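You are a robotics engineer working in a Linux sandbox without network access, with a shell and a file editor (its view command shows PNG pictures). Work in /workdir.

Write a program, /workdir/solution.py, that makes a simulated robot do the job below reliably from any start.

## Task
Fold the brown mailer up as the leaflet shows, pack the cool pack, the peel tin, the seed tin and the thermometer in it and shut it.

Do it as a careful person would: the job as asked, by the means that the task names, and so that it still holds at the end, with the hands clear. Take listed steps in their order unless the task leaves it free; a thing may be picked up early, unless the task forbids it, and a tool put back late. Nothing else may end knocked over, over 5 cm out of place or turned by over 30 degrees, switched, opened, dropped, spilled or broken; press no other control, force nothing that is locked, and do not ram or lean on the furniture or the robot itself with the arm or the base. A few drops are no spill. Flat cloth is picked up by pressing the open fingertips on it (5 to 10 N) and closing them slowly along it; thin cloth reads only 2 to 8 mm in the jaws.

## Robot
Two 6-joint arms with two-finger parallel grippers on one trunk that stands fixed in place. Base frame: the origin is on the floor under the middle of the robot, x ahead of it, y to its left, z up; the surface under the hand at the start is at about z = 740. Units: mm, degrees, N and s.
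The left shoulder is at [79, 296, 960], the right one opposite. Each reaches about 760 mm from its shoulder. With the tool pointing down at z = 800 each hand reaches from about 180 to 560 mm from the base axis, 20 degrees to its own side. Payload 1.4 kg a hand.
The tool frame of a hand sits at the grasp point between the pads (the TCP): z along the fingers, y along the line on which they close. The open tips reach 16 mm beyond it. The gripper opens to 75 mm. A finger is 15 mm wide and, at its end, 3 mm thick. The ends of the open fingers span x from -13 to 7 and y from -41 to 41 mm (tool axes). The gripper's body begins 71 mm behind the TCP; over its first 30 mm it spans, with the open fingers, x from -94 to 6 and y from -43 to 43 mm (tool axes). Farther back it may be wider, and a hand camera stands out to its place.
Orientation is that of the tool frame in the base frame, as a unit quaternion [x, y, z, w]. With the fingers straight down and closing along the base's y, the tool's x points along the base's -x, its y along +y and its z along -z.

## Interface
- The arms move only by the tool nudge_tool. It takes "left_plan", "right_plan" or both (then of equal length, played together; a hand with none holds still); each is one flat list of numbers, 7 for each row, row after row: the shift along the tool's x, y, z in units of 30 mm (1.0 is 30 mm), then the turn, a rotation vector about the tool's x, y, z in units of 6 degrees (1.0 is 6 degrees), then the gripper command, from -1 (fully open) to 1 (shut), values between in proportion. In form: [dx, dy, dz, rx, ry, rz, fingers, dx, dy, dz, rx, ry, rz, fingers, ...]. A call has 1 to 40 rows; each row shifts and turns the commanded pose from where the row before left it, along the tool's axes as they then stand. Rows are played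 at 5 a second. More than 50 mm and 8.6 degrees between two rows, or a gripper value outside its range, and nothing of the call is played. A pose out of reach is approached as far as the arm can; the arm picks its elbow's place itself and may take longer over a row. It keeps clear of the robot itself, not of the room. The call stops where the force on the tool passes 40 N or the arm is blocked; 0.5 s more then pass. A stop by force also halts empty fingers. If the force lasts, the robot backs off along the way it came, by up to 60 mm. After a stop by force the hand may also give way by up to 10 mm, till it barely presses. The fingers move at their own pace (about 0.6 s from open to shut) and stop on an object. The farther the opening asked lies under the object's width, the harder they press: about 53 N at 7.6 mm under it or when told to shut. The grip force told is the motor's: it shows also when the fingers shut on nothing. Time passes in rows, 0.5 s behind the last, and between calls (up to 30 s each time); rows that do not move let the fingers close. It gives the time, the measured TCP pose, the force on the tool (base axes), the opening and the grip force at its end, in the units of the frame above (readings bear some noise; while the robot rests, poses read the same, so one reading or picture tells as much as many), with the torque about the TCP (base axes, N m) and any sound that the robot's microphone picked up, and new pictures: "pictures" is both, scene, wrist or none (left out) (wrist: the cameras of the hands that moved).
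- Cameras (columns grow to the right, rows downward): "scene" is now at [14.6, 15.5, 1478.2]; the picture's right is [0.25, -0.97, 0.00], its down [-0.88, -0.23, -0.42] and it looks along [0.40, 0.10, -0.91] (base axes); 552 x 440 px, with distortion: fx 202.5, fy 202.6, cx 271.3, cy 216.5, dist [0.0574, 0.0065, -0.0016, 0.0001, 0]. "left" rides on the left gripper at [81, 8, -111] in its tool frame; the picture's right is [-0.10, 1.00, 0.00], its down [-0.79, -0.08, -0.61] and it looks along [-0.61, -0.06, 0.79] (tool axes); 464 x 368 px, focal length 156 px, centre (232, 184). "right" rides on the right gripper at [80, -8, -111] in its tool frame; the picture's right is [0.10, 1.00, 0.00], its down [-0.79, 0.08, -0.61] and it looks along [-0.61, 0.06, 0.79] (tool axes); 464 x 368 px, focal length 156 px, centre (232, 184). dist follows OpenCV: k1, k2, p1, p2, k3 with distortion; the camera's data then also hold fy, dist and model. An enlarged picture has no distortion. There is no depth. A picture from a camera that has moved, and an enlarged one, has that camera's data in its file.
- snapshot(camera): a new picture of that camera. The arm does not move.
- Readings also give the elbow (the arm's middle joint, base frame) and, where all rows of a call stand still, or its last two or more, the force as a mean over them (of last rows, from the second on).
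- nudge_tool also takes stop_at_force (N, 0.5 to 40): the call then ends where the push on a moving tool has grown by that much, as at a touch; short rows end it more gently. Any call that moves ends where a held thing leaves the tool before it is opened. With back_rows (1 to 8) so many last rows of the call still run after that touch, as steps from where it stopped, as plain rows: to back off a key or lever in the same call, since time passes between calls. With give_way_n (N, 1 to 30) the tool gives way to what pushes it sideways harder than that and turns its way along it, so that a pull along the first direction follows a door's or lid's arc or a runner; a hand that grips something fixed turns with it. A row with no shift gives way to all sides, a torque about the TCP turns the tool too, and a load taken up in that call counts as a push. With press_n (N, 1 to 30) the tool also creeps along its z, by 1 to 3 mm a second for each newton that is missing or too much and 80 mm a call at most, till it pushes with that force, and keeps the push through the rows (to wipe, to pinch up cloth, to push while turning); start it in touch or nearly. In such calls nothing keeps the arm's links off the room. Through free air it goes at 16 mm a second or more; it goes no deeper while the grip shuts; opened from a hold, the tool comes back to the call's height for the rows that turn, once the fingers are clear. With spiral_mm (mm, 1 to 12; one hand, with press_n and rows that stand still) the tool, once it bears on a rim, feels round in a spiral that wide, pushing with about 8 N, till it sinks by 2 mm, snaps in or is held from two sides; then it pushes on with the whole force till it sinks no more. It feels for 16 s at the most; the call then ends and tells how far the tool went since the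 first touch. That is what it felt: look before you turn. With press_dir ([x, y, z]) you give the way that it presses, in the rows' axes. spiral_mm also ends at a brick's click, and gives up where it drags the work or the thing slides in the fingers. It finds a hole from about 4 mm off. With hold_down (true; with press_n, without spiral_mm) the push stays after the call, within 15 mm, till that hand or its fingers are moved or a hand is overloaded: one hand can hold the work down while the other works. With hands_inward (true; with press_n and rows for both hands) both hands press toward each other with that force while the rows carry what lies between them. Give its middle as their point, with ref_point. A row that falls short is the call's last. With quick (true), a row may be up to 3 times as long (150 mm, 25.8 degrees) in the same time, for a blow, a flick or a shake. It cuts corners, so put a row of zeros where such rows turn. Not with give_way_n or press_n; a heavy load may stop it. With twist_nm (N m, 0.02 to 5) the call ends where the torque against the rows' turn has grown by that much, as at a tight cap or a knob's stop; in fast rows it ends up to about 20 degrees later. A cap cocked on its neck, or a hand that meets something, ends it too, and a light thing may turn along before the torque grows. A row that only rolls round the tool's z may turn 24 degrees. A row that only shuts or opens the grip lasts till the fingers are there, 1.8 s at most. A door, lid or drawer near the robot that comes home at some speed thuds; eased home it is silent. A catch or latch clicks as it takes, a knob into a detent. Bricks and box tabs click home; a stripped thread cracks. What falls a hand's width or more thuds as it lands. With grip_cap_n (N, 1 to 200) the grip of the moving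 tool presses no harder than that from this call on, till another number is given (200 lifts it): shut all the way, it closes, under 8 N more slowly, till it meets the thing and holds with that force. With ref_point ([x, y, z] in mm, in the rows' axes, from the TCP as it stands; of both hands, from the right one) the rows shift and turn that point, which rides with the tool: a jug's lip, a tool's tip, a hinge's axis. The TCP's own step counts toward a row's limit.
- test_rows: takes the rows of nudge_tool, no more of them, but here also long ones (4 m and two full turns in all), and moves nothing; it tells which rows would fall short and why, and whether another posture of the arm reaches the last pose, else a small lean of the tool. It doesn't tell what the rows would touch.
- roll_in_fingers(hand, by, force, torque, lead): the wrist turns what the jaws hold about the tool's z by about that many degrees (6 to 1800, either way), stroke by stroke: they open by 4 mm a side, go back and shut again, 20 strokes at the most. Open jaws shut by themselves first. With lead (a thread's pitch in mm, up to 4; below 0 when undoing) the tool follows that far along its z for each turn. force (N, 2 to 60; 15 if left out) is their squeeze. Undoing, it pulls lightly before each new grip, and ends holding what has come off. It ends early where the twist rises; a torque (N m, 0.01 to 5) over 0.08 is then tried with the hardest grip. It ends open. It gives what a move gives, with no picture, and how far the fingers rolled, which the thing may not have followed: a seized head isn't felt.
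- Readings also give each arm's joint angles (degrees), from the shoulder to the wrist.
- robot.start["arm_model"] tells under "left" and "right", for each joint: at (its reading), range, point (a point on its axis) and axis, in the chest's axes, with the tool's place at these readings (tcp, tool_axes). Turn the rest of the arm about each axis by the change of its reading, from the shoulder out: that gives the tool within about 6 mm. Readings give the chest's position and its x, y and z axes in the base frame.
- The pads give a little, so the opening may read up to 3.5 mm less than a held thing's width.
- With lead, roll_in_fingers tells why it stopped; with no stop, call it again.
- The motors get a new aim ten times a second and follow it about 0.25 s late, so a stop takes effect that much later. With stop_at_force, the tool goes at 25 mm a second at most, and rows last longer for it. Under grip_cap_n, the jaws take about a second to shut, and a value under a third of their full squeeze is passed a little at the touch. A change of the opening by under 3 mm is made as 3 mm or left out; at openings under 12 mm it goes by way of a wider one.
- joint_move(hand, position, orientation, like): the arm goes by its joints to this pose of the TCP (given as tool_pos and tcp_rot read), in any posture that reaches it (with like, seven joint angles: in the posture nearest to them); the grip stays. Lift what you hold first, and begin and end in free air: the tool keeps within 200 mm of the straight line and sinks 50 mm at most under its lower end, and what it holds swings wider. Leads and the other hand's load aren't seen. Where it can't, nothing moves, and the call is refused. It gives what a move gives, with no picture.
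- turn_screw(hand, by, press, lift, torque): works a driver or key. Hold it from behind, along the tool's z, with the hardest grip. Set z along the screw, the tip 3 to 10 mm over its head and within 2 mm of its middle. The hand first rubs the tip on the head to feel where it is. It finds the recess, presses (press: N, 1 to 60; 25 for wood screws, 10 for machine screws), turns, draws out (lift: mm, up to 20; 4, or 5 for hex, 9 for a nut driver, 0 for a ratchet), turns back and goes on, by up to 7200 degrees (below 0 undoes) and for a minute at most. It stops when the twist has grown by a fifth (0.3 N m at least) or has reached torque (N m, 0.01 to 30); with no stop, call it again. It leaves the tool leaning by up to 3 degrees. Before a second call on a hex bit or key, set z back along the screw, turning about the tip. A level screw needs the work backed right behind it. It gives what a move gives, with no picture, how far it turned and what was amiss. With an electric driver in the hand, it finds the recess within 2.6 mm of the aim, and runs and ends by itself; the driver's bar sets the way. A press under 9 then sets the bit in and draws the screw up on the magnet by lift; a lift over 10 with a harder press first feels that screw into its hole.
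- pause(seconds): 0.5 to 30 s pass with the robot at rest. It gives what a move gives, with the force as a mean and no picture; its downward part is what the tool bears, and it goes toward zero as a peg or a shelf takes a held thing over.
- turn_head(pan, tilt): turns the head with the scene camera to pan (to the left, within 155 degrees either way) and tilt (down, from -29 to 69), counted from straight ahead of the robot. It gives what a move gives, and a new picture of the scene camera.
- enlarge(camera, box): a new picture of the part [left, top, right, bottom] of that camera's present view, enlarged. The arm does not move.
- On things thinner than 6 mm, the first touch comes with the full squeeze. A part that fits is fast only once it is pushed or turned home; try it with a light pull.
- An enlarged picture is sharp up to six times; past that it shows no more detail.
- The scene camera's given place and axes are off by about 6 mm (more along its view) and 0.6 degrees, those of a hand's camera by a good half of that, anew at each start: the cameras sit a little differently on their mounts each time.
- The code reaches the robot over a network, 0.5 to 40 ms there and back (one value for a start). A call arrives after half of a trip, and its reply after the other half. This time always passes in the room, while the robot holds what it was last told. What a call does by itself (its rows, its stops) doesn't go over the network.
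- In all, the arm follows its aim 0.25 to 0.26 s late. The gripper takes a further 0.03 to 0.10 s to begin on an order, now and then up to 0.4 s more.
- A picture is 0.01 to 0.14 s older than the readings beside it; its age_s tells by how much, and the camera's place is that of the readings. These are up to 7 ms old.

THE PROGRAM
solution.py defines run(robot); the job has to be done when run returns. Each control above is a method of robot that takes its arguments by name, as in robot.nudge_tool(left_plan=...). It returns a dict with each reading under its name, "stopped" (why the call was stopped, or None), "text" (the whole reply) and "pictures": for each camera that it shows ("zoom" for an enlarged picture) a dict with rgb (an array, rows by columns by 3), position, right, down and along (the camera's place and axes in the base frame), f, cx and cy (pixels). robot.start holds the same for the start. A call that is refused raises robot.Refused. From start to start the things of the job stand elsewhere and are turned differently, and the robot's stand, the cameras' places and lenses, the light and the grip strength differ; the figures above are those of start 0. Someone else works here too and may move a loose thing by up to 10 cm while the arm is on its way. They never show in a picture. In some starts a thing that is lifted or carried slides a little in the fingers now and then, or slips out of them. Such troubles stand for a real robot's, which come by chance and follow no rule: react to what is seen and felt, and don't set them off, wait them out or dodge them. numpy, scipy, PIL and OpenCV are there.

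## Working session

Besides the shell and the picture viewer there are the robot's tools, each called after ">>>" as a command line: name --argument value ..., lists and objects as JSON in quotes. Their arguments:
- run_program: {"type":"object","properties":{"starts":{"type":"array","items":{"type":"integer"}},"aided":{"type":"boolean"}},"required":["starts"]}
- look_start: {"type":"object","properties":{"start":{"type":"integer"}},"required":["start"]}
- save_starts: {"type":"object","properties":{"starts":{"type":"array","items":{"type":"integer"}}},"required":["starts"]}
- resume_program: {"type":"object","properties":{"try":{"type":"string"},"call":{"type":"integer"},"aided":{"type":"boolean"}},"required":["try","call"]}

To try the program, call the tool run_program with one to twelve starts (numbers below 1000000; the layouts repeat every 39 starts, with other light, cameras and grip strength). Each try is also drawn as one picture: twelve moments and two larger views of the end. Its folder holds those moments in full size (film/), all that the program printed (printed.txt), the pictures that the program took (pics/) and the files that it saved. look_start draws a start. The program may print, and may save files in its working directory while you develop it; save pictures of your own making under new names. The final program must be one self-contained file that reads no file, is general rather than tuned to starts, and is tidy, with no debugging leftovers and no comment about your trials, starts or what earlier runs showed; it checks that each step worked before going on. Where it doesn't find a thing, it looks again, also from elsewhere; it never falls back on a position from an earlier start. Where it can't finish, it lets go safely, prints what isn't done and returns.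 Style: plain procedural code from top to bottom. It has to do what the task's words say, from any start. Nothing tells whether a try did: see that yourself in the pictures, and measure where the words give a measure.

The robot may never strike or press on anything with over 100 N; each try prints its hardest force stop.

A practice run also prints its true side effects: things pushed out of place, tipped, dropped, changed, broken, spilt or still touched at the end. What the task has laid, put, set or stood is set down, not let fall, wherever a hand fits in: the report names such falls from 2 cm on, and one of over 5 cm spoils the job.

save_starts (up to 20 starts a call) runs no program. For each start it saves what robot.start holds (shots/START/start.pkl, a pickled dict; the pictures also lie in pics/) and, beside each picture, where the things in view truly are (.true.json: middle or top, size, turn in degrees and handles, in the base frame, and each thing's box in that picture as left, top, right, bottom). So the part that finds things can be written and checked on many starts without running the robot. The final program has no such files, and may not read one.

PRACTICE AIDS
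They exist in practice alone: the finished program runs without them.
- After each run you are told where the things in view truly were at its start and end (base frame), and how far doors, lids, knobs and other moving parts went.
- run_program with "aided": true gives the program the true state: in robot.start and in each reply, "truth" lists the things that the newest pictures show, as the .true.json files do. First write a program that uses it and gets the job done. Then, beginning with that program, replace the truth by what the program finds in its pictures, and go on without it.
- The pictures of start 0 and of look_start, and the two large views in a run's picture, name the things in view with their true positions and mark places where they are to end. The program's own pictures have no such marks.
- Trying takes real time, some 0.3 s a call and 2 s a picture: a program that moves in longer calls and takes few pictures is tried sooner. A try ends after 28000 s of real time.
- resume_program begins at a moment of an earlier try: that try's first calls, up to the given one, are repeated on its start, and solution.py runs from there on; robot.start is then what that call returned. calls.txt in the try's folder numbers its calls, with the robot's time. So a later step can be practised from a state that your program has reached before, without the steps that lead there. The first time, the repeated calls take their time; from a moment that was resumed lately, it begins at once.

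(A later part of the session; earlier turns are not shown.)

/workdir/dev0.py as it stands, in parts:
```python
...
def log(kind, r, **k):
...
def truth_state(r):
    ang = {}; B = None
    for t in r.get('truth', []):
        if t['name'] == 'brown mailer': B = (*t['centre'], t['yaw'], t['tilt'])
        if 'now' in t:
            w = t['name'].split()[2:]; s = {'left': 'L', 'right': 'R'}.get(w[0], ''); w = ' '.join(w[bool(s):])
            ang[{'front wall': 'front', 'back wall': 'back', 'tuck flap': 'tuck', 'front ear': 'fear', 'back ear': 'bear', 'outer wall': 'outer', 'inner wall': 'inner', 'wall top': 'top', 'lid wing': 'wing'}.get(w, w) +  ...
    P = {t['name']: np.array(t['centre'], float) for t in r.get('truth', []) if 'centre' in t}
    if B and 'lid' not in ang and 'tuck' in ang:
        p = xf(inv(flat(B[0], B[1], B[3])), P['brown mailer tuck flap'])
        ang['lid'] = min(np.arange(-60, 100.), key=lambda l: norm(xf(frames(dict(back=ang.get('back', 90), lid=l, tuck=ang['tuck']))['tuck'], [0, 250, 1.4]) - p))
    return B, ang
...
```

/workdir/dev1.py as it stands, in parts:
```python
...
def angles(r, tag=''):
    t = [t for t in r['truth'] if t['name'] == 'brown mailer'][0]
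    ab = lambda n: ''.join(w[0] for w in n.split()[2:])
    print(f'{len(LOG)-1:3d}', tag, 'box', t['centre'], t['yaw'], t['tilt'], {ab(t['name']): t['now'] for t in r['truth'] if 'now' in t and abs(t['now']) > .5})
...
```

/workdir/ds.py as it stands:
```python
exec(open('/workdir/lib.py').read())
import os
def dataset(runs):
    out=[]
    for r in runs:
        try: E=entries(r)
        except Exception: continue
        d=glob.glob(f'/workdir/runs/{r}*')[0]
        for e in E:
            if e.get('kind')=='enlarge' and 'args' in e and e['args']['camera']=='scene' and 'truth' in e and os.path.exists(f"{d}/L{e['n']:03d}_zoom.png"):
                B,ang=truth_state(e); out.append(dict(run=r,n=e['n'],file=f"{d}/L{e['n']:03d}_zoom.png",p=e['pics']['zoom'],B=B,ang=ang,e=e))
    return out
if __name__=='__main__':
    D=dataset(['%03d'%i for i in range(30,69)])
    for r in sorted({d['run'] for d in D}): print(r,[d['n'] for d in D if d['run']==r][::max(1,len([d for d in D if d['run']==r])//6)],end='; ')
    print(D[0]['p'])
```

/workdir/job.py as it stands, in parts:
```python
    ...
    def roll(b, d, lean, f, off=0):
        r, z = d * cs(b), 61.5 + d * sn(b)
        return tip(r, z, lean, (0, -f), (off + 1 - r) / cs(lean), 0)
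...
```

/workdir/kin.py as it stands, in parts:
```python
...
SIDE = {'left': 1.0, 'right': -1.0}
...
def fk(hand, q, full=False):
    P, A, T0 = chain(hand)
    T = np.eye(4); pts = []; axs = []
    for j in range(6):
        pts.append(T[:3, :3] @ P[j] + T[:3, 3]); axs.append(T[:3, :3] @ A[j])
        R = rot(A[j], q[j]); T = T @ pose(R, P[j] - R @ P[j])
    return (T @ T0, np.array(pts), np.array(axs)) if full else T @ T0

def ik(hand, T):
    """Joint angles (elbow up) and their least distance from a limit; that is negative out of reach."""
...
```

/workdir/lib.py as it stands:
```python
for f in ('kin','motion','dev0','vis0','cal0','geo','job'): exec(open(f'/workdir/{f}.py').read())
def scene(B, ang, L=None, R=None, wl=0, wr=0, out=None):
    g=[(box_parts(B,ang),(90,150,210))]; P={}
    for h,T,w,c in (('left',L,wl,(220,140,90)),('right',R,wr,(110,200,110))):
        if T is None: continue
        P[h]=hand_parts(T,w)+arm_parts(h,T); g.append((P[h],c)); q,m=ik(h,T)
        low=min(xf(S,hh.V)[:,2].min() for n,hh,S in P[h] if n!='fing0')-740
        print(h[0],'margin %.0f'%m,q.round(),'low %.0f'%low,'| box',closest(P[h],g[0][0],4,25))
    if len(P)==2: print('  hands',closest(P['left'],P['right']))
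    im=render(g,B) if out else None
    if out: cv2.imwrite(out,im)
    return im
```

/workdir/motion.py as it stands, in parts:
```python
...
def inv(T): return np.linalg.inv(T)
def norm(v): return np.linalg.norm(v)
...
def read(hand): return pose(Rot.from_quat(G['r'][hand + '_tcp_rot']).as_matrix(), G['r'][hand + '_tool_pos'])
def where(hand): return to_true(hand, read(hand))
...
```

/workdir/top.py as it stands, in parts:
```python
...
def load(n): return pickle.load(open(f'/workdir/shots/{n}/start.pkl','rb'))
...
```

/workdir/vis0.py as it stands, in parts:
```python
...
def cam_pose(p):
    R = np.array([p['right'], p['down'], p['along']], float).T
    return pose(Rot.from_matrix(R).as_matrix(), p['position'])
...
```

View /workdir/tmp/m.png

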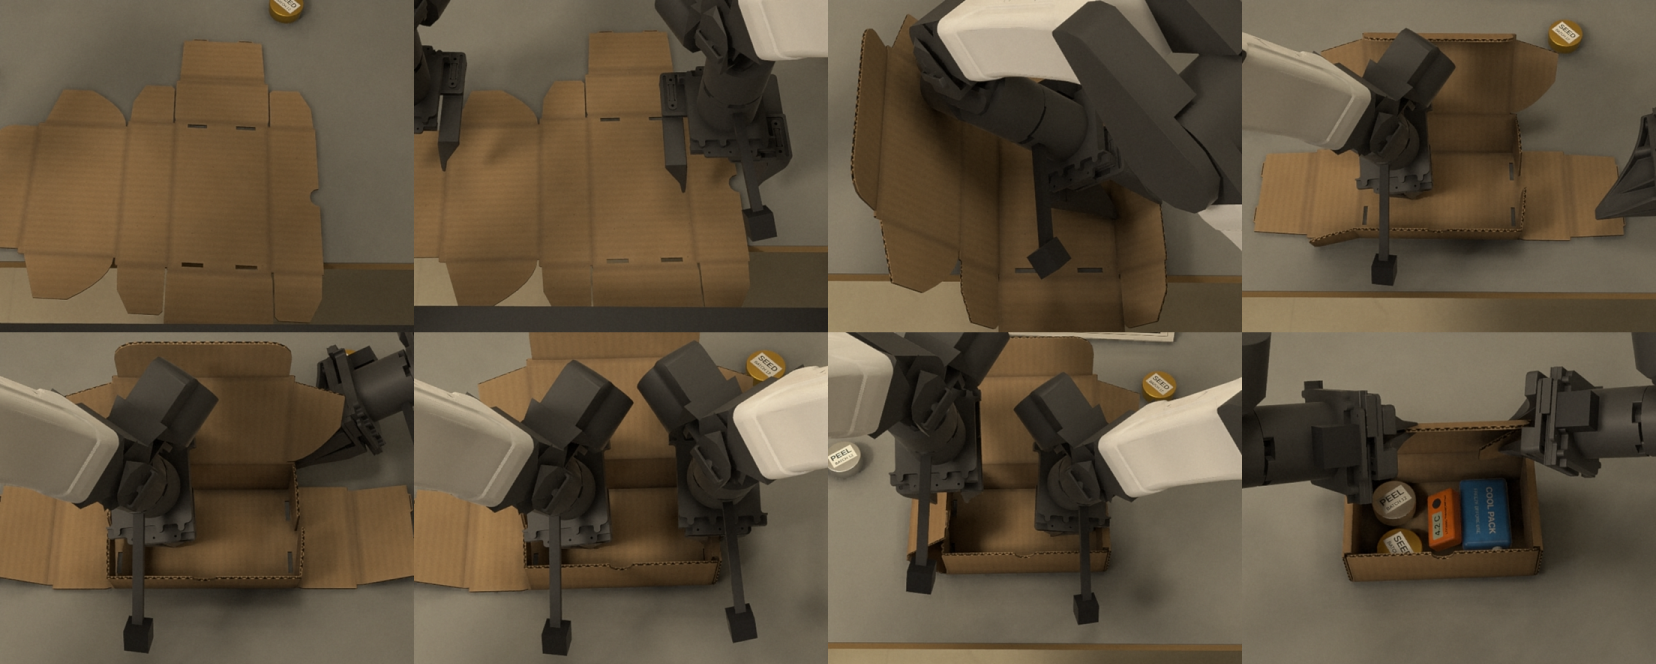

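```bash
cd /workdir; mkdir -p src; cat > src/b_mailer.py <<'E'


# ---------------------------------------------------------------- the mailer
# Its frame: origin on the table under the middle of its floor, u to the right, v toward the lid.

TABLE = 740.0
CARD = 2.8


def mirrored(points, su=-1, sv=1):
    return [(su * u, sv * v) for u, v in points]


def rect(u0, u1, v0, v1):
    return [(u0, v0), (u1, v0), (u1, v1), (u0, v1)]


def both_halves(points):
    return points + mirrored(points)[::-1]


NOTCH = [(2, -104), (7.4, -107), (10.5, -114.5)]
EAR = [(90, 60), (138, 60), (141.7, 63.3), (141.7, 96.3), (117, 110.5), (90, 112.3)]
WING = [(82.2, 117.5), (93, 120), (104, 126.5), (117, 141), (131, 163.5), (131, 200.5), (82.2, 217.5)]
TUCK = [(77.2, 224), (77.2, 254.5), (75.5, 263), (70.8, 270), (63.6, 274.8), (55.2, 276.5)]
INNER = [(158.1, -54.2), (213.5, -51), (213.5, 51), (158.1, 54.2)]

# panel: the panel that it hangs on, a point of their crease, the way out from the crease, the outline when flat
PANELS = {'floor': (None, None, None, rect(-93.2, 93.2, -56.5, 56.5)),
          'front': ('floor', (0, -56.5), (0, -1), both_halves(NOTCH + [(90, -114.5), (90, -56.5)])),
          'back': ('floor', (0, 56.5), (0, 1), rect(-90, 90, 56.5, 114.4)),
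          'lid': ('back', (0, 114.4), (0, 1), rect(-82.2, 82.2, 114.4, 224)),
          'tuck': ('lid', (0, 224), (0, 1), both_halves(TUCK))}
END = {1: ' right', -1: ' left'}
for s, end in END.items():
    PANELS['front ear' + end] = ('front', (90 * s, 0), (s, 0), mirrored(EAR, s, -1))
    PANELS['back ear' + end] = ('back', (90 * s, 0), (s, 0), mirrored(EAR, s))
    PANELS['outer' + end] = ('floor', (93.2 * s, 0), (s, 0), rect(93.2 * s, 151.3 * s, -57.7, 57.7))
    PANELS['top' + end] = ('outer' + end, (151.3 * s, 0), (s, 0), rect(151.3 * s, 158.1 * s, -54.5, 54.5))
    PANELS['inner' + end] = ('top' + end, (158.1 * s, 0), (s, 0), mirrored(INNER, s))
    PANELS['wing' + end] = ('lid', (82.2 * s, 0), (s, 0), mirrored(WING, s))


def flat(x, y, yaw):
    return pose(rot(UP, yaw), [x, y, TABLE])


def place_of(B):
    return np.array([B[0, 3], B[1, 3], np.degrees(np.arctan2(B[1, 0], B[0, 0]))])


def frames(folds):
    """For each panel, where its points of the flat blank go when the creases are folded by these angles."""
    F = {'floor': np.eye(4)}
    for name, (parent, c, out, _) in PANELS.items():
        if parent:
            R, c = rot([out[1], -out[0], 0], folds.get(name, 0)), np.array([*c, CARD / 2])
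            F[name] = F[parent] @ pose(R, c - R @ c)
    return F


def panel_map():
    """The flat blank in half millimetres, each panel filled with its number, from 1 on."""
    image = np.zeros((1200, 1200), np.uint8)
    for i, panel in enumerate(PANELS.values()):
        cv2.fillPoly(image, [np.round(np.array(panel[3]) * 2 + 600).astype(np.int32)], i + 1)
    return image


PANEL_MAP = panel_map()


def panel_at(uv):
    k = np.clip(uv * 2 + 600.5, 0, 1199).astype(int)
    return PANEL_MAP[k[..., 1], k[..., 0]]


def edge_points():
    """Points along the panels' edges: place, way out, panel, and how far it is to the next piece of card."""
    rows = []
    for i, panel in enumerate(PANELS.values()):
        corners = np.array(panel[3], float)
        for a, b in zip(corners, np.roll(corners, -1, 0)):
            n = max(1, round(norm(b - a) / 4))
            out = np.array([b[1] - a[1], a[0] - b[0]]) / norm(b - a)
            out *= -1 if panel_at((a + b) / 2 + 1.5 * out) == i + 1 else 1
            for p in a + np.outer((np.arange(n) + .5) / n, b - a):
                rows.append([*p, *out, i, next((d for d in range(1, 9) if panel_at(p + d * out)), 9)])
    rows = np.array(rows)
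    return rows[:, :2], rows[:, 2:4], rows[:, 4].astype(int), rows[:, 5]


EDGE, EDGE_OUT, EDGE_PANEL, EDGE_GAP = edge_points()
E
cat > src/a_base.py <<'E'
"""Folds the brown mailer up, packs the four things in it and shuts it."""
import re

import cv2
import numpy as np
from numpy.linalg import inv, norm
from scipy.ndimage import map_coordinates
from scipy.optimize import least_squares
from scipy.spatial.transform import Rotation

G = {}  # what is known of the robot, the mailer and the things
UP = np.array([0, 0, 1.0])


class Unfinished(Exception):
    """A step that cannot be brought off."""


# ---------------------------------------------------------------- geometry

def sn(deg):
    return np.sin(np.radians(deg))


def cs(deg):
    return np.cos(np.radians(deg))


def azimuth(v):
    return np.degrees(np.arctan2(v[1], v[0]))


def wrapped(deg, period=360):
    return (deg + period / 2) % period - period / 2


def rot(axis, deg):
    x, y, z = np.asarray(axis, float) / norm(axis)
    K = np.array([[0, -z, y], [z, 0, -x], [-y, x, 0]])
    return np.eye(3) + sn(deg) * K + (1 - cs(deg)) * K @ K


def rotvec(R):
    return Rotation.from_matrix(R).as_rotvec()


def pose(R, p):
    T = np.eye(4)
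    T[:3, :3], T[:3, 3] = R, p
    return T


def shift(p):
    return pose(np.eye(3), p)


def twist(x):
    return pose(Rotation.from_rotvec(x[3:]).as_matrix(), x[:3])


def xf(T, points):
    return np.asarray(points, float) @ T[:3, :3].T + T[:3, 3]


def between(A, B, t):
    turn = Rotation.from_rotvec(t * rotvec(A[:3, :3].T @ B[:3, :3])).as_matrix()
    return pose(A[:3, :3] @ turn, A[:3, 3] + t * (B[:3, 3] - A[:3, 3]))


def gap(A, B):
    """How many millimetres and degrees two poses lie apart."""
    return np.array([norm(A[:3, 3] - B[:3, 3]), np.degrees(norm(rotvec(A[:3, :3].T @ B[:3, :3])))])
E
cat > trk.py <<'E'
def project(p, X):
    """Pixels of base-frame points in a picture."""
    d = xf(inv(p['pose']), X)
    return d[..., :2] / np.maximum(d[..., 2:], 1) * p['f'] + [p['cx'] - .5, p['cy'] - .5]
def on_table(p, z=0):
    """The point at that height over the table that each pixel shows."""
    rows, cols = np.indices(p['rgb'].shape[:2]) + .5
    d = np.dstack([(cols - p['cx']) / p['f'], (rows - p['cy']) / p['f'], cols * 0 + 1]) @ p['pose'][:3, :3].T
    return p['pose'][:3, 3] + d * (TABLE + z - p['pose'][2, 3]) / np.minimum(d[..., 2:], -.01)
def blur(image, px): return cv2.GaussianBlur(np.float32(image), (0, 0), px)
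def sample(image, q): return map_coordinates(image, [q[..., 1], q[..., 0]], order=1)
def tints(p, px=.7):
    """Brightness, red against blue and green against both, as logarithms."""
    r, g, b = np.log(blur(p['rgb'], px) + 4).transpose(2, 0, 1)
    return np.dstack([(r + g + b) / 3, r - b, g - (r + b) / 2])
def robot_mask(p):
    mask = np.zeros(p['rgb'].shape[:2], np.uint8)
    for hand in SIDE:
        T, P, _ = fk(hand, ik(hand, read(hand))[0], True)
        links = [(P[2], P[3], 55), (P[3], P[5], 60), (P[5], xf(T, [-44, 0, -70]), 62), (xf(T, [0, 0, -118]), xf(T, [85, 0, -114]), 22)]
        for a, b, r in links:
            for c in np.linspace(a, b, 8):
                cv2.circle(mask, project(p, c).astype(int), int(r * p['f'] / max(xf(inv(p['pose']), c)[2], 60)), 1, -1)
    return mask > 0
def evidence(p):
    """What speaks for card at each pixel, and the strength of edges there."""
    t = tints(p); arms = robot_mask(p); X = on_table(p); top = X[..., 0] > G['edge'] + 6
    bare = top & ~arms & (abs(t[..., 1] - G['grey'][1]) < .15) & (abs(t[..., 0] - G['grey'][0]) < .7)
    t -= np.median(t[bare], 0) if bare.sum() > 500 else G['grey']
    brown = np.clip((t[..., 1] - .28) / .15, -1, 1)
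    other = cv2.morphologyEx(np.uint8((brown < -.3) & (arms | (t[..., 0] < -.55) | (t[..., 0] > .35))), cv2.MORPH_OPEN, np.ones((5, 5)))
    known = 1 - blur(cv2.dilate(other, np.ones((7, 7))), 1)
    gx, gy = (cv2.Sobel(t[..., :2], -1, *d, scale=1 / 8) for d in ((1, 0), (0, 1)))
    J = [blur((a * b).sum(2), 1.2) for a, b in ((gx, gx), (gx, gy), (gy, gy))]
    return brown * known * np.where(top, 1, brown < 0), J, known
LOOPS = [np.array([(u, v, CARD / 2) for u, v in P[3]]) for P in PANELS.values()]
EDGE3 = np.c_[EDGE, np.full(len(EDGE), CARD / 2), np.ones(len(EDGE))]
ALONG = np.c_[-EDGE_OUT[:, 1], EDGE_OUT[:, 0], np.zeros((len(EDGE), 2))]
def agreement(p, seen, B, folds):
    brown, J, known = seen
    F = B @ np.array(list(frames(folds).values())); Fi = inv(F)
    mask = np.zeros(brown.shape, np.uint8)
    for T, loop in zip(F, LOOPS): cv2.fillPoly(mask, [np.int32(project(p, xf(T, loop)) * 16)], 1, shift=4)
    X, D = (np.einsum('nij,nj->ni', F[EDGE_PANEL], A) for A in (EDGE3, ALONG))
    c, S = (Fi @ p['pose'][:, 3])[:, None, :3], X @ Fi[:, :3].transpose(0, 2, 1)
    t = (CARD / 2 - c[..., 2]) / (S[..., 2] - c[..., 2])
    hidden = ((panel_at(c[..., :2] + t[..., None] * (S - c)[..., :2]) == np.arange(1, len(F) + 1)[:, None]) & (t < .995)).any(0)
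    q = project(p, X[:, :3]); d = project(p, (X + D)[:, :3]) - q; L = norm(d, axis=1) + 1e-6
    xx, xy, yy = (sample(j, q) for j in J); tx, ty = (d / L[:, None]).T
    across = np.sqrt(np.maximum(xx * ty * ty - 2 * xy * tx * ty + yy * tx * tx - KA * (xx * tx * tx + 2 * xy * tx * ty + yy * ty * ty), 0))
    weight = ~hidden * sample(known, q) * np.where(EDGE_GAP > 1, 1, KC) * L * 4
    return (weight * (np.tanh(across / E0) - KB)).sum() + KS * cv2.mean(brown, mask)[0] * cv2.countNonZero(mask)
KA, KB, KC, KS, E0 = .3, .4, .3, .15, .09
CHILD = {'back': 'lid', 'lid': 'tuck', 'outer right': 'top right', 'top right': 'inner right', 'outer left': 'top left', 'top left': 'inner left'}
def fit_mailer(p, B, folds, free):
    """free: crease -> the lowest and highest angle to consider."""
    seen = evidence(p); names = list(free); n = len(names) + 3
    x = np.r_[place_of(B), [folds.get(k, 0) for k in names]]
    lo, hi = np.array([(-1e4, 1e4)] * 3 + [free[k] for k in names]).T
    x0 = x.copy()
    state = lambda x: (flat(*x[:3]), {**folds, **dict(zip(names, x[3:]))})
    score = lambda x: agreement(p, seen, *state(x)) - 3 * np.log(1 + ((x - x0)[3:] / 10) ** 2).sum()
    ways = list(np.diag([1, 1, .5] + [1.] * len(names)))
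    ways += [ways[3 + names.index(a)] - ways[3 + names.index(b)] for a, b in CHILD.items() if a in free and b in free]
    def scan(x, way, steps):
        return max(np.unique(np.clip(x + np.outer(steps, way), lo, hi), axis=0), key=score)
    for step, wide in ((4, False), (2, True), (1.5, True), (.7, False), (.3, False)):
        for _ in range(12):
            before = x
            for way in ways[:3]: x = scan(x, way, step * np.arange(-2, 3))
            if (x == before).all(): break
        for way in ways[3:] if step < 4 else []:
            x = scan(x, way, np.arange(-99, 100, 3) if wide else step * np.arange(-4, 5))
    return state(x)
E
cat > tt.py <<'E'
import sys,time
exec(open('/workdir/ds.py').read().split("if __name__")[0])
D=dataset(['%03d'%i for i in range(39,69)])
for f in ('src/a_base','src/b_mailer','trk'): exec(open(f'/workdir/{f}.py').read())
NM={}
for k in PANELS: NM[k.replace('front ear','fear').replace('back ear','bear').replace(' right','R').replace(' left','L')]=k
G.update(edge=245,grey=np.array([4.6,.2,.03]))
def pic(d):
    p=dict(d['p']); p['rgb']=cv2.imread(d['file'])[...,::-1].copy(); p['pose']=cam_pose(p)@EYE; G['r']=d['e']; return p
def draw(p,B,folds,im,col):
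    for T,loop in zip(frames(folds).values(),LOOPS): cv2.polylines(im,[np.int32(project(p,xf(B@T,loop))*16)],True,col,1,cv2.LINE_AA,4)
EYE=np.eye(4)
E
cat > t12.py <<'E'
exec(open('/workdir/tt.py').read())
D0=dataset(['031']); d=[d for d in D0 if d['n']==57][0]; p=pic(d)
Bt=flat(d['B'][0],d['B'][1],d['B'][3])
old={}; exec(open('kin.py').read()+open('vis0.py').read(),old)
C,good,r,cov=old['fit_flat'](p,inv(Bt)@p['pose']); EYE=inv(p['pose'])@Bt@C; print(good.sum(),r[good].std(),EYE[:3,3],np.degrees(rotvec(EYE[:3,:3])))
np.save('tmp/eye24.npy',EYE)
p=pic(d); t=tints(p); print(np.median(t[:60,:100].reshape(-1,3),0),np.median(t[250:300,250:300].reshape(-1,3),0),np.median(t[380:400,450:480].reshape(-1,3),0))
ims=[]
for run,n in (('052',255),('060',352),('049',129)):
    d=[d for d in D if d['run']==run and d['n']>=n][0]; p=pic(d); b,J,k=evidence(p)
    im=p['rgb'][...,::-1].copy(); draw(p,flat(d['B'][0],d['B'][1],d['B'][3]),{NM[k]:v for k,v in d['ang'].items()},im,(0,255,0))
    ims.append(np.hstack([im,cv2.cvtColor(np.uint8(b*127+128),8),cv2.cvtColor(np.uint8(np.tanh(np.sqrt(J[0]+J[2])/E0)*k*255),8)]))
cv2.imwrite('tmp/m.png',np.vstack(ims))
E
python3 t12.py
```

```text
172 0.23782573097285345 [ 2.9 -1.6 10.5] [-0.3 -0.2  0.3]
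[4.7 0.3 0. ] [4.4 0.7 0.1] [4.1 0.5 0.1]Traceback (most recent call last):
  File "/workdir/t12.py", line 10, in <module>
    d=[d for d in D if d['run']==run and d['n']>=n][0]; p=pic(d); b,J,k=evidence(p)
                                                                        ~~~~~~~~^^^
  File "<string>", line 27, in evidence
  File "<string>", line 19, in robot_mask
  File "<string>", line 42, in read
KeyError: 'left_tcp_rot'
```

View /workdir/tmp/m.png

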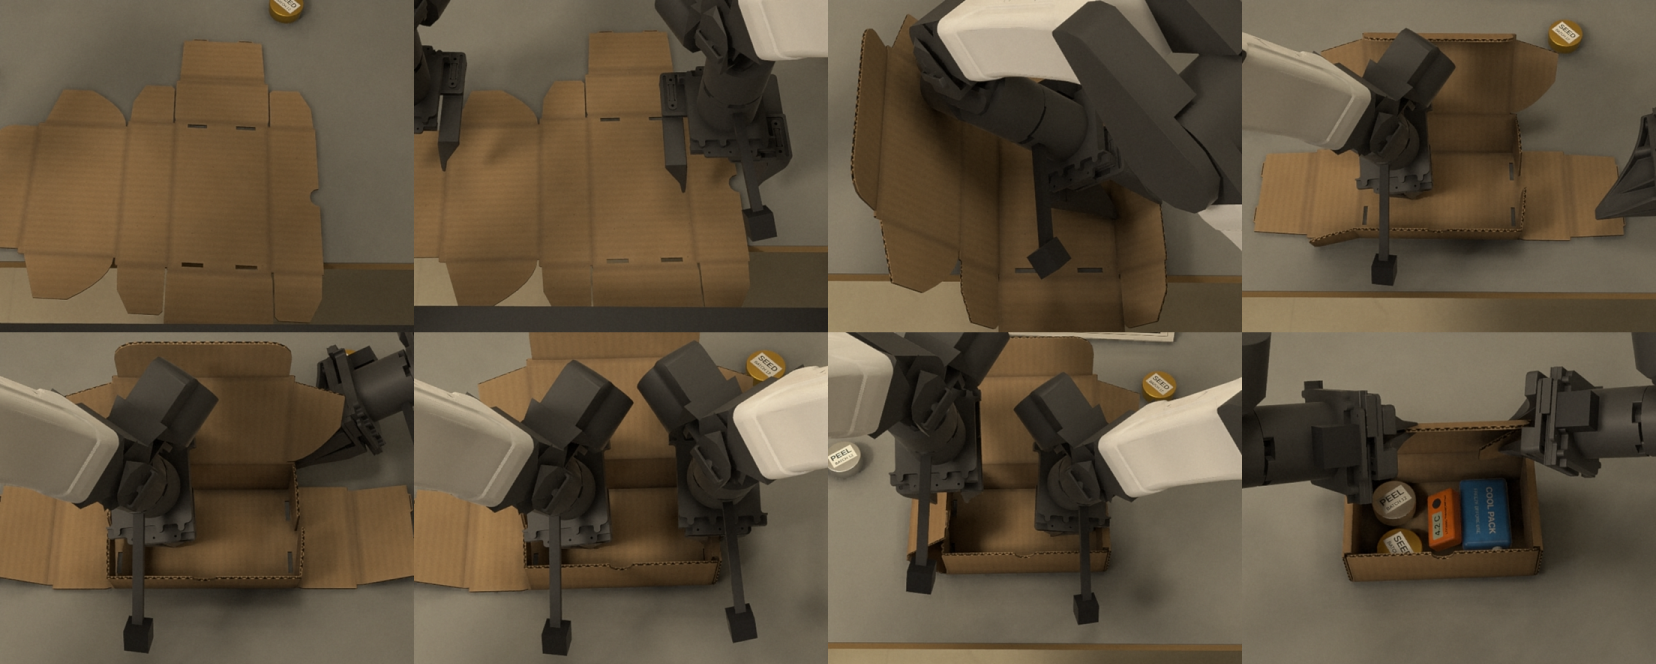

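```bash
cd /workdir; python3 - <<'E'
s=open('ds.py').read()
s=s.replace("        for e in E:\n","        for e in E:\n            if 'left_tool_pos' in e: last=e\n").replace("e=e))","e=e,r=last))")
open('ds.py','w').write(s)
s=open('tt.py').read()
s=s.replace("G['r']=d['e']","G['r']=d['r']").replace("[4.6,.2,.03]","[4.7,.3,.03]")
open('tt.py','w').write(s)
s=open('trk.py').read()
s=s.replace("(t[..., 1] - .28) / .15","(t[..., 1] - .22) / .1")
open('trk.py','w').write(s)
E
python3 t12.py
```

```text
172 0.23782573097285345 [ 2.9 -1.6 10.5] [-0.3 -0.2  0.3]
[4.7 0.3 0. ] [4.4 0.7 0.1] [4.1 0.5 0.1]
```

View /workdir/tmp/m.png

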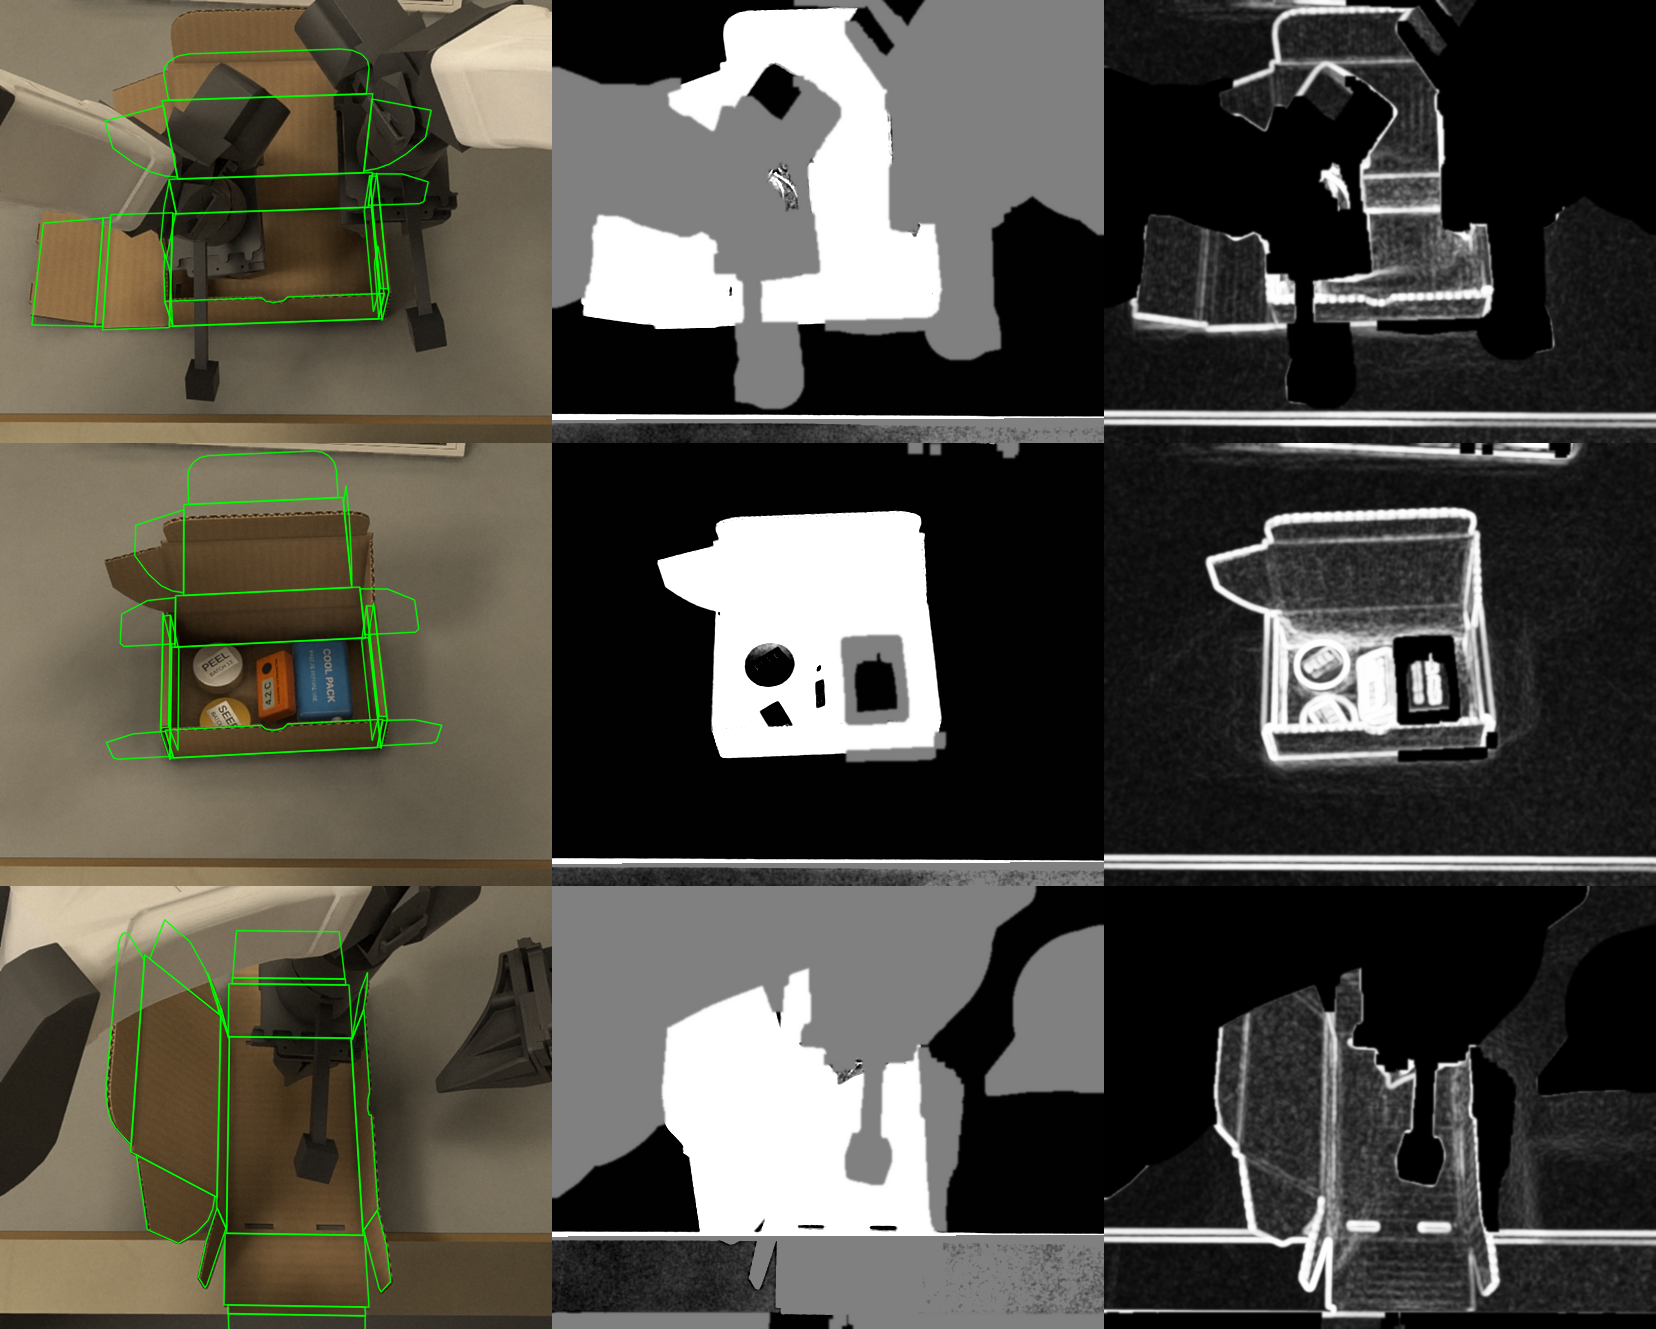

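```bash
cd /workdir; python3 - <<'E'
s=open('trk.py').read()
s=s.replace("(arms | (t[..., 0] < -.55) | (t[..., 0] > .35))","arms").replace("(P[3], P[5], 60), (P[5], xf(T, [-44, 0, -70]), 62)","(P[3], P[4], 60), (P[5], xf(T, [-44, 0, -70]), 64), (xf(T, [0, -25, -10]), xf(T, [0, 25, -10]), 30)")
open('trk.py','w').write(s)
E
cat > t13.py <<'E'
exec(open('/workdir/tt.py').read())
EYE=np.load('tmp/eye24.npy'); rng=np.random.default_rng(0)
sel=[('039',79),('039',125),('043',58),('043',85),('043',143),('045',118),('045',163),('045',191),('045',218),('049',150),('049',183),('049',213),('049',239),('051',254),('053',262),('055',284),('054',286),('056',290),('058',292),('058',329),('060',339),('060',352),('060',374),('063',383),('063',400),('064',383),('065',404),('067',409),('068',412)]
ims=[]
for run,n in sel:
    c=[d for d in D if d['run']==run and d['n']>=n and d['B']]
    if not c: continue
    d=c[0]; p=pic(d)
    known={}
    for o in D:
        if o['run']==run and o['n']<=d['n']: known.update(o['ang'])
    ang={**d['e']['G'].get('ang',{}),**known}
    if int(run)>=58 and d['n']>290 or int(run)>=59: ang.update({k:90 for k in('fearL','fearR','bearL','bearR','back')}); ang.update(d['ang'])
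    folds={NM[k]:v for k,v in ang.items() if k in NM}
    latched=[e for e in END.values() if folds.get('inner'+e,0)>90 and folds.get('outer'+e,0)>88]
    names=[NM[k] for k in d['ang'] if not any(k.startswith(w) and NM[k].endswith(e) for e in latched for w in('outer','top','inner','fear','bear'))]
    names=[k for k in PANELS if k in names and (abs(folds[k])>3 or k in('tuck','lid','front','back'))]
    g={k:v+(rng.uniform(-12,12) if k in names else 0) for k,v in folds.items()}
    Bt=np.array([d['B'][0],d['B'][1],d['B'][3]]); t0=time.time()
    B,f=fit_mailer(p,flat(*(Bt+rng.uniform(-1,1,3)*[10,10,4])),g,{k:(folds[k]-45,folds[k]+45) for k in names})
    print(run,d['n'],(place_of(B)-Bt).round(1),' '.join(f"{k.replace(' right','R').replace(' left','L').replace(' ','')}:{folds[k]:.0f}{f[k]-folds[k]:+.0f}" for k in names),'%.1fs'%(time.time()-t0),flush=True)
    im=p['rgb'][...,::-1].copy(); draw(p,B,f,im,(0,255,0)); cv2.putText(im,f"{run} {d['n']}",(3,20),0,.7,(0,255,255),2); ims.append(im)
while len(ims)%6: ims.append(ims[0]*0)
cv2.imwrite('tmp/m.png',cv2.resize(np.vstack([np.hstack(ims[i:i+6]) for i in range(0,len(ims),6)]),None,fx=.55,fy=.55,interpolation=cv2.INTER_AREA))
E
python3 t13.py
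```

```text
039 79 [ 0.3 -0.4 -0.5] front:0-5 back:39+0 lid:12-1 tuck:28+2 7.3s
039 125 [-0.4  3.9 -0. ] front:68-6 back:51+7 lid:2-9 tuck:22+5 6.9s
043 58 [ 0.5 -0.3  0.1] front:0-1 lid:0-1 tuck:0+8 4.3s
043 85 [-1.6 -0.3 -0.4] front:21+1 back:-0+5 lid:0-6 tuck:23+4 6.4s
043 143 [-1.2 -1.  -0.6] front:73-0 back:51-1 frontearR:91+3 frontearL:-9+1 4.5s
045 118 [-2.8 -1.4 -0.4] front:86+0 back:78-3 lid:-16+5 tuck:19+0 frontearR:-12+1 backearR:-4+2 frontearL:-12+2 backearL:-4+2 9.7s
045 163 [-1.2 -0.8 -0.6] front:79+1 back:72-0 frontearR:84-4 backearR:85-2 backearL:83-1 5.6s
045 191 [-0.6 -0.9 -0.8] frontearR:83-0 backearR:85-1 frontearL:-78-1 4.1s
045 218 [-1.4 -1.  -0.7] front:90+1 back:72-0 frontearR:62-1 backearR:85+8 frontearL:-78+0 backearL:82-8 5.4s
049 150 [-0.7 -1.5 -0.4] front:86+1 back:76-0 frontearR:-11-1 backearR:86-1 frontearL:-11+0 backearL:-18-9 4.5s
049 183 [-1.  -1.3 -0.7] front:76+1 back:77-0 frontearR:85-4 backearR:86-3 frontearL:86-1 backearL:82-1 5.0s
049 213 [-0.9 -1.4 -0.7] frontearR:85-3 backearR:86-1 innerR:17-0 frontearL:86-0 backearL:82-1 innerL:18+1 4.1s
049 239 [-0.7 -0.5 -0.5] front:85+0 back:85-0 frontearR:90-19 backearR:90+10 outerR:90+0 topR:88+1 innerR:75-4 frontearL:86-4 backearL:82-4 7.2s
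051 254 [-0.9 -0.7 -0.9] front:88+1 back:88-0 frontearL:86-4 backearL:82-3 3.3s
053 262 [ 0.8 -1.1 -0.2] front:88-0 back:88-2 lid:-25+5 frontearL:86-2 backearL:82+1 5.2s
055 284 [-2.8  1.  -0.9] front:88+2 back:88-2 frontearL:86+10 backearL:85+8 outerL:50+3 topL:57-2 innerL:35-1 7.0s
054 286 [-0.8 -1.1 -0.4] frontearL:86+2 backearL:85+4 outerL:51-1 topL:57+5 innerL:33-7 6.1s
056 290 [-0.8 -1.3 -0.4] frontearL:86+5 backearL:85+7 outerL:52-1 topL:20-0 innerL:77+0 6.2s
058 292 [ 0.6 -1.  -0.8] front:89-23 1.8s
058 329 [ 0.6 -1.5 -0.3]  1.2s
060 339 [-0.4 -0.1 -0.6] front:90+1 lid:13+2 tuck:26-8 3.1s
060 352 [-0.5 -0.9 -0.1] front:90+1 lid:2-3 tuck:17+7 wingR:91-2 4.6s
060 374 [-0.2 -0.7 -0.3] front:90+2 lid:-1-3 tuck:17+9 wingR:91-2 wingL:96-1 5.1s
063 383 [-1.4 -1.2 -0.2] front:90+2 lid:2-0 tuck:50+1 wingR:91-1 wingL:65+0 4.4s
063 400 [-0.7 -0.2 -0.4] front:90+2 back:91+1 lid:13-2 tuck:50+3 wingR:91+1 topL:95+25 innerL:84-8 wingL:61+1 7.8s
064 383 [-0.2 -0.9 -0.6] front:90+1 lid:4-0 tuck:49+2 wingR:91-1 wingL:95+1 4.9s
065 404 [-0.7 -1.1 -0.6] front:90-26 lid:41+23 tuck:50+11 wingR:91-7 wingL:95-11 5.2s
067 409 [-0.5 -1.9 -0.3] front:91-27 lid:55+1 tuck:44-10 wingR:91-3 wingL:95-20 5.3s
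068 412 [-0.3 -0.6 -0.6] front:89-1 lid:83+0 tuck:95+17 wingR:91-7 wingL:95-14 5.7s
```

```bash
cd /workdir; for r in 043 045 049 051 052 058 060; do echo "== $r"; sed -n '/^def run/,$p' runs/${r}_start24/solution.py | cut -c1-260; done; grep -v "^   NOTE" runs/049_start24/printed.txt | cut -c1-170 | head -70
```

```text
== 043
def run(robot):
    resume(robot,'031',57);look()
    pinch_up('right',(-35,-56.5),(0,-1),58);look();go_home('right')
    pinch_up('left',(0,224),(0,1),52.5);look();mark('tuck')
    fold_back('right','left');look();mark('back')
    fold_front('left','right');look();mark('front')
    go_home('right');carry_box('left',flat(365,0,-90));look();go_home();mark('turned')
    hold_base(1)
    fold_ear(1,1);fold_ear(1,-1);look();mark('earsR')
== 045
def run(robot):
    resume(robot,'043',85);look();G['ang'].update(front=21,back=0)
    fold_back('right','left');look();mark('back')
    fold_front('left','right');look();mark('front')
    go_home('right');carry_box('left',flat(365,0,-90));look();go_home();look();mark('turned')
    for s in (1,-1):
        hold_base(s);fold_ear(s,1);fold_ear(s,-1);go_home(side_hand(s));leave_base(s);look();mark('ears')
    for s in (1,-1):
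        pinch_up(side_hand(s),(158.1*s,-10),(s,0),55.4,32,lean=20);go_home(side_hand(s));look();mark('pinch')
    hold_base(1);fold_side(1)
== 049
def run(robot):
    resume(robot,'048',128);look()
    go_home('right');carry_box('left',flat(390,0,-90));look();go_home();look();mark('turned')
    for s in (1,-1):
        hold_base(s);fold_ear(s,1);fold_ear(s,-1);go_home(side_hand(s));leave_base(s);look();mark('ears')
    for s in (1,-1):
        pinch_up(side_hand(s),(158.1*s,-10),(s,0),55.4,32,lean=20);go_home(side_hand(s));look();mark('pinch')
    hold_base(1);straighten(1,1);straighten(1,-1);mark('straight');fold_side(1)
== 051
def run(robot):
    resume(robot,'049',241);look();hand='right'
    g=stay(hand)
    def at(du,dz,f,w): return dict(moved(g,shift(G['B'][:3,:3]@[du,0,dz])),F=-f*UP,w=w)
    drive(right=at(0,0,0,0),settle=4,grip_cap_n=8);sh('cap8',hand);peek()
    drive(right=at(0,-3,14,0),settle=2,mm=2);sh('down',hand);peek()
    drive(right=at(0,-6,14,0),settle=4,grip_cap_n=5);sh('cap5',hand);peek()
    drive(right=at(0,-8,12,0),settle=4,grip_cap_n=3);sh('cap3',hand);peek()
    drive(right=at(0,-3,0,30),settle=2,grip_cap_n=200);sh('open',hand);peek()
    drive(right=at(0,60,0,30));look()
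== 052
def run(robot):
    resume(robot,'051',254);look()
    go_home('right');leave_base(1);hold_base(-1);fold_side(-1);go_home('left');leave_base(-1);look();mark('sides')
    G['ang'].update(outerL=90,topL=85,innerL=95,outerR=90,topR=85,innerR=95)
    pick('left',(483,480),34,25,50);pack('left',(44,4),90,25,50,-9);go_home('left');look();mark('pack')
    pick('left',(488,257),0,33,46);pack('left',(-46,28),90,33,46,9);go_home('left');look()
    pick('right',(605,-152),15,25,46);pack('right',(-46,-20),90,25,46,9);go_home('right');look()
    pick('right',(508,-346),70,15,60);pack('right',(-2,2),180,15,60,0);go_home('right');look();mark('packed')
    fold_wings();go_home();look();mark('wings')
    shut();go_home()
== 058
def run(robot):
    resume(robot,'052',261);look()
    fold_side(-1);go_home('left');leave_base(-1);look();mark('sides')
    if G['ang']['outerL']<80: return
    pick('left',(483,480),34,25,50);pack('left',(44,4),90,25,50,-9);go_home('left')
    pick('left',(488,257),0,33,46);pack('left',(-46,28),90,33,46,9);go_home('left')
    pick('right',(605,-152),15,25,46);pack('right',(-46,-20),90,25,46,9);go_home('right')
    pick('right',(508,-346),70,15,60);pack('right',(-2,2),180,15,60,0);go_home('right');look();mark('packed')
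    fold_wings();go_home();look();mark('wings')
== 060
def run(robot):
    resume(robot,'058',329);look();G['ang'].update(lid=-25,tuck=18)
    fold_wing(1);mark('wingR')
    fold_wing(-1);mark('wings')
129  box (345.0, -60.0, 741.0, -1.0, 0) back:83 bearL:-18 bearR:-18 fearL:-11 fearR:-11 front:86 lid:-25 tuck:18
   grip 2.1
137  box (389.0, 7.0, 741.0, -89.0, 0) back:79 bearL:-18 bearR:-18 fearL:-11 fearR:-11 front:86 lid:-25
139  box (389.0, 7.0, 741.0, -89.0, 0) bearL:-18 bearR:-18 fearL:-11 fearR:-11
MARK turned 139
142 hold l [-32.9 -14.2   0. ] miss [2.9 2.2 2.8] ff [  0.   0. -14.] F [-1.3 -1.3 21.7] w 0.0
145 100 box (389.0, 7.0, 741.0, -89.0, 0) back:85 bearL:-18 bearR:98 fearL:-11 fearR:-11 front:86
146 ear r [52.5 25.9 23. ] miss [ 6.6  5.7 -3. ] ff [-4.5 -0.   0. ] F [0.7 1.5 0.5] w 0.0
148 peak box (389.0, 7.0, 741.0, -89.0, 0) back:77 bearL:-18 bearR:147 fearL:-11 fearR:-11 front:86 lid:-25
150 rel box (389.0, 7.0, 741.0, -89.0, 0) back:76 bearL:-18 bearR:86 fearL:-11 fearR:-11 front:86
153 100 box (390.0, 7.0, 741.0, -89.0, 0) back:76 bearL:-18 bearR:86 fearL:-11 fearR:90 front:87 lid:-25
154 ear r [ 55.7 -30.4  22.2] miss [ 3.4  1.6 -2.2] ff [-4.5  0.   0. ] F [-0.2  2.7 -1.3] w 0.0
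156 peak box (390.0, 7.0, 741.0, -89.0, 0) back:76 bearL:-18 bearR:86 fearL:-11 fearR:146 front:78 lid:-25
158 rel box (390.0, 7.0, 741.0, -89.0, 0) back:76 bearL:-18 bearR:86 fearL:-11 fearR:85 front:78 lid:-25
162  box (390.0, 7.0, 741.0, -89.0, 0) bearL:-18 bearR:86 fearL:-11 fearR:85
MARK ears 162
167 hold r [ 33.  -15.8   0.9] miss [-3.   3.8  2.9] ff [  0.   0. -14.] F [ 4.4 -4.5 21.5] w 0.0
170 100 box (390.0, 7.0, 741.0, -89.0, 0) back:86 bearL:93 bearR:86 fearL:-11 fearR:85 front:78
171 ear l [-54.1  26.5  22.3] miss [-5.   6.5 -2.3] ff [ 4.5 -0.   0. ] F [-0.2  0.5 -1.3] w 0.0
173 peak box (390.0, 8.0, 741.0, -89.0, 0) back:77 bearL:140 bearR:86 fearL:-11 fearR:85 front:78
175 rel box (391.0, 8.0, 741.0, -89.0, 0) back:77 bearL:82 bearR:86 fearL:-11 fearR:85 front:78
178 100 box (391.0, 8.0, 741.0, -89.0, 0) back:77 bearL:82 bearR:86 fearL:85 fearR:85 front:88 lid:-25
179 ear l [-57.3 -33.2  22.5] miss [-1.8  1.4 -2.5] ff [4.5 0.  0. ] F [-0.6  2.3 -2.9] w 0.0
181 peak box (391.0, 8.0, 741.0, -89.0, 0) back:77 bearL:82 bearR:86 fearL:148 fearR:85 front:76 lid:-25
183 rel box (391.0, 8.0, 741.0, -89.0, 0) back:77 bearL:82 bearR:86 fearL:86 fearR:85 front:76
187  box (391.0, 8.0, 741.0, -89.0, 0) bearL:82 bearR:86 fearL:86 fearR:85
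MARK ears 187
   shut 57.2 22.5
   tilt 7 56.9 20.1
   tilt 19.2 50.4 20.1
   tilt 32 45.0 15.6
195 pinched box (391.0, 4.0, 742.0, -89.0, 0) back:77 bearR:86 fearL:86 fearR:85 front:76 innerR:39 lid:-25
200  box (390.0, 11.0, 742.0, -89.0, 0) bearL:82 bearR:86 fearL:86 fearR:85 innerR:17
MARK pinch 200
   shut 54.1 20.0
   tilt 7 54.1 21.7
   tilt 19.2 50.4 18.5
   tilt 32 44.5 16.1
208 pinched box (391.0, 17.0, 742.0, -89.0, 0) back:77 bearL:82 fearL:86 front:76 innerL:37 innerR:17 lid:-26
213  box (391.0, 13.0, 742.0, -89.0, 0) bearL:82 bearR:86 fearL:86 fearR:85 innerL:18 innerR:17
MARK pinch 213
216 hold l [-32.6 -15.4   0.2] miss [2.6 3.4 2.6] ff [  0.   0. -14.] F [-2.1 -2.  20.6] w 0.0
218 push r [81.7 59.9 34.9] miss [ 1.3  1.6 -0.9] ff [ 0. -2.  0.] F [ 3.8  8.4 -2.1] w 0.0
219 push box (391.0, 13.0, 741.0, -89.0, 0) back:92 bearL:82 bearR:86 fearL:86 fearR:85 front:76 innerR:17 lid:-28 wingR:-4
221 straight box (392.0, 13.0, 741.0, -88.0, 0) back:85 bearL:82 bearR:86 fearL:86 fearR:85 front:76 innerR:17
223 push r [ 82.4 -65.7  35.2] miss [ 0.6  4.2 -1.2] ff [0. 2. 0.] F [ 2.8 -6.5  5.9] w 0.0
224 push box (393.0, 13.0, 741.0, -88.0, 0) back:85 bearL:82 bearR:86 fearL:86 fearR:85 front:92 innerR:17 lid:-25
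226 straight box (393.0, 13.0, 741.0, -88.0, 0) back:85 bearL:82 bearR:86 fearL:86 fearR:85 front:86 innerR:17 lid:-25
MARK straight 226
228 under r [197.8 -14.3  10.5] miss [-0.6  0.3  0.5] ff [0. 0. 0.] F [ 2.8  1.4 -3.7] w 0.0
229 under box (393.0, 13.0, 741.0, -88.0, 0) back:85 bearL:82 bearR:86 fearL:86 fearR:85 front:86 innerR:21 lid:-25 outerR:2 topR:2
230 up r [ 65.  -13.   93.5] miss [ 4. -1. -1.] ff [-1.9 -0.  -2. ] F [ 1.9 -4.   3.2] w 0.0
231 up box (393.0, 13.0, 741.0, -88.0, 0) back:85 bearL:82 bearR:90 fearL:86 fearR:90 front:86 innerR:37 outerR:90 topR:12
232 open r [ 64.6 -13.   90.4] miss [ 1.4 -1.  -0.8] ff [-1.8 -0.  -2.4] F [-0.4 -0.1  5. ] w 60.3
233 open box (393.0, 13.0, 741.0, -88.0, 0) back:85 bearL:82 bearR:90 fearL:86 fearR:90 front:86 innerR:41 outerR:90 topR:13
234 90 r [ 57.4 -14.   65.1] miss [-3.1  0.   0.7] ff [-0.  0. -3.] F [ 3.1 -4.1  4.2] w 45.5
235 90 box (393.0, 13.0, 741.0, -88.0, 0) back:85 bearL:82 bearR:90 fearL:86 fearR:90 front:86 innerR:56 lid:-25 outerR:90 topR:39
236 135 r [ 63.5 -13.2  36.6] miss [-1.8 -0.8  0.2] ff [ 2.1 -0.  -2.1] F [ 3.6 -3.4  2.9] w 33.3
237 135 box (393.0, 13.0, 741.0, -88.0, 0) back:85 bearL:82 bearR:89 fearL:86 fearR:89 front:85 innerR:63 outerR:89 topR:77
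238 160 r [ 75.  -13.6  30.2] miss [-2.1 -0.4 -3.7] ff [0. 0. 0.] F [ 4.8 -5.5 11.4] w 18.7
239 160 box (393.0, 13.0, 741.0, -88.0, 0) back:85 bearL:82 bearR:90 fearL:86 fearR:90 front:85 innerR:75 outerR:90 topR:88
240 180 r [ 87.1 -12.   26.9] miss [-2.1 -2.  -4.6] ff [0. 0. 0.] F [-0.9 -1.1 17.8] w 8.3
241 180 box (393.0, 14.0, 741.0, -88.0, 0) back:85 bearL:82 bearR:90 fearL:86 fearR:90 front:85 innerR:112 outerR:90 topR:68
244 rel box (393.0, 14.0, 741.0, -88.0, 0) back:85 bearL:82 bearR:89 fearL:86 fearR:89 front:85 innerR:96 outerR:88 topR:66
246 end box (393.0, 14.0, 741.0, -88.0, 0) back:84 bearL:82 bearR:86 fearL:86 fearR:85 front:85 innerR:63 lid:-25 outerR:51 topR:45
```

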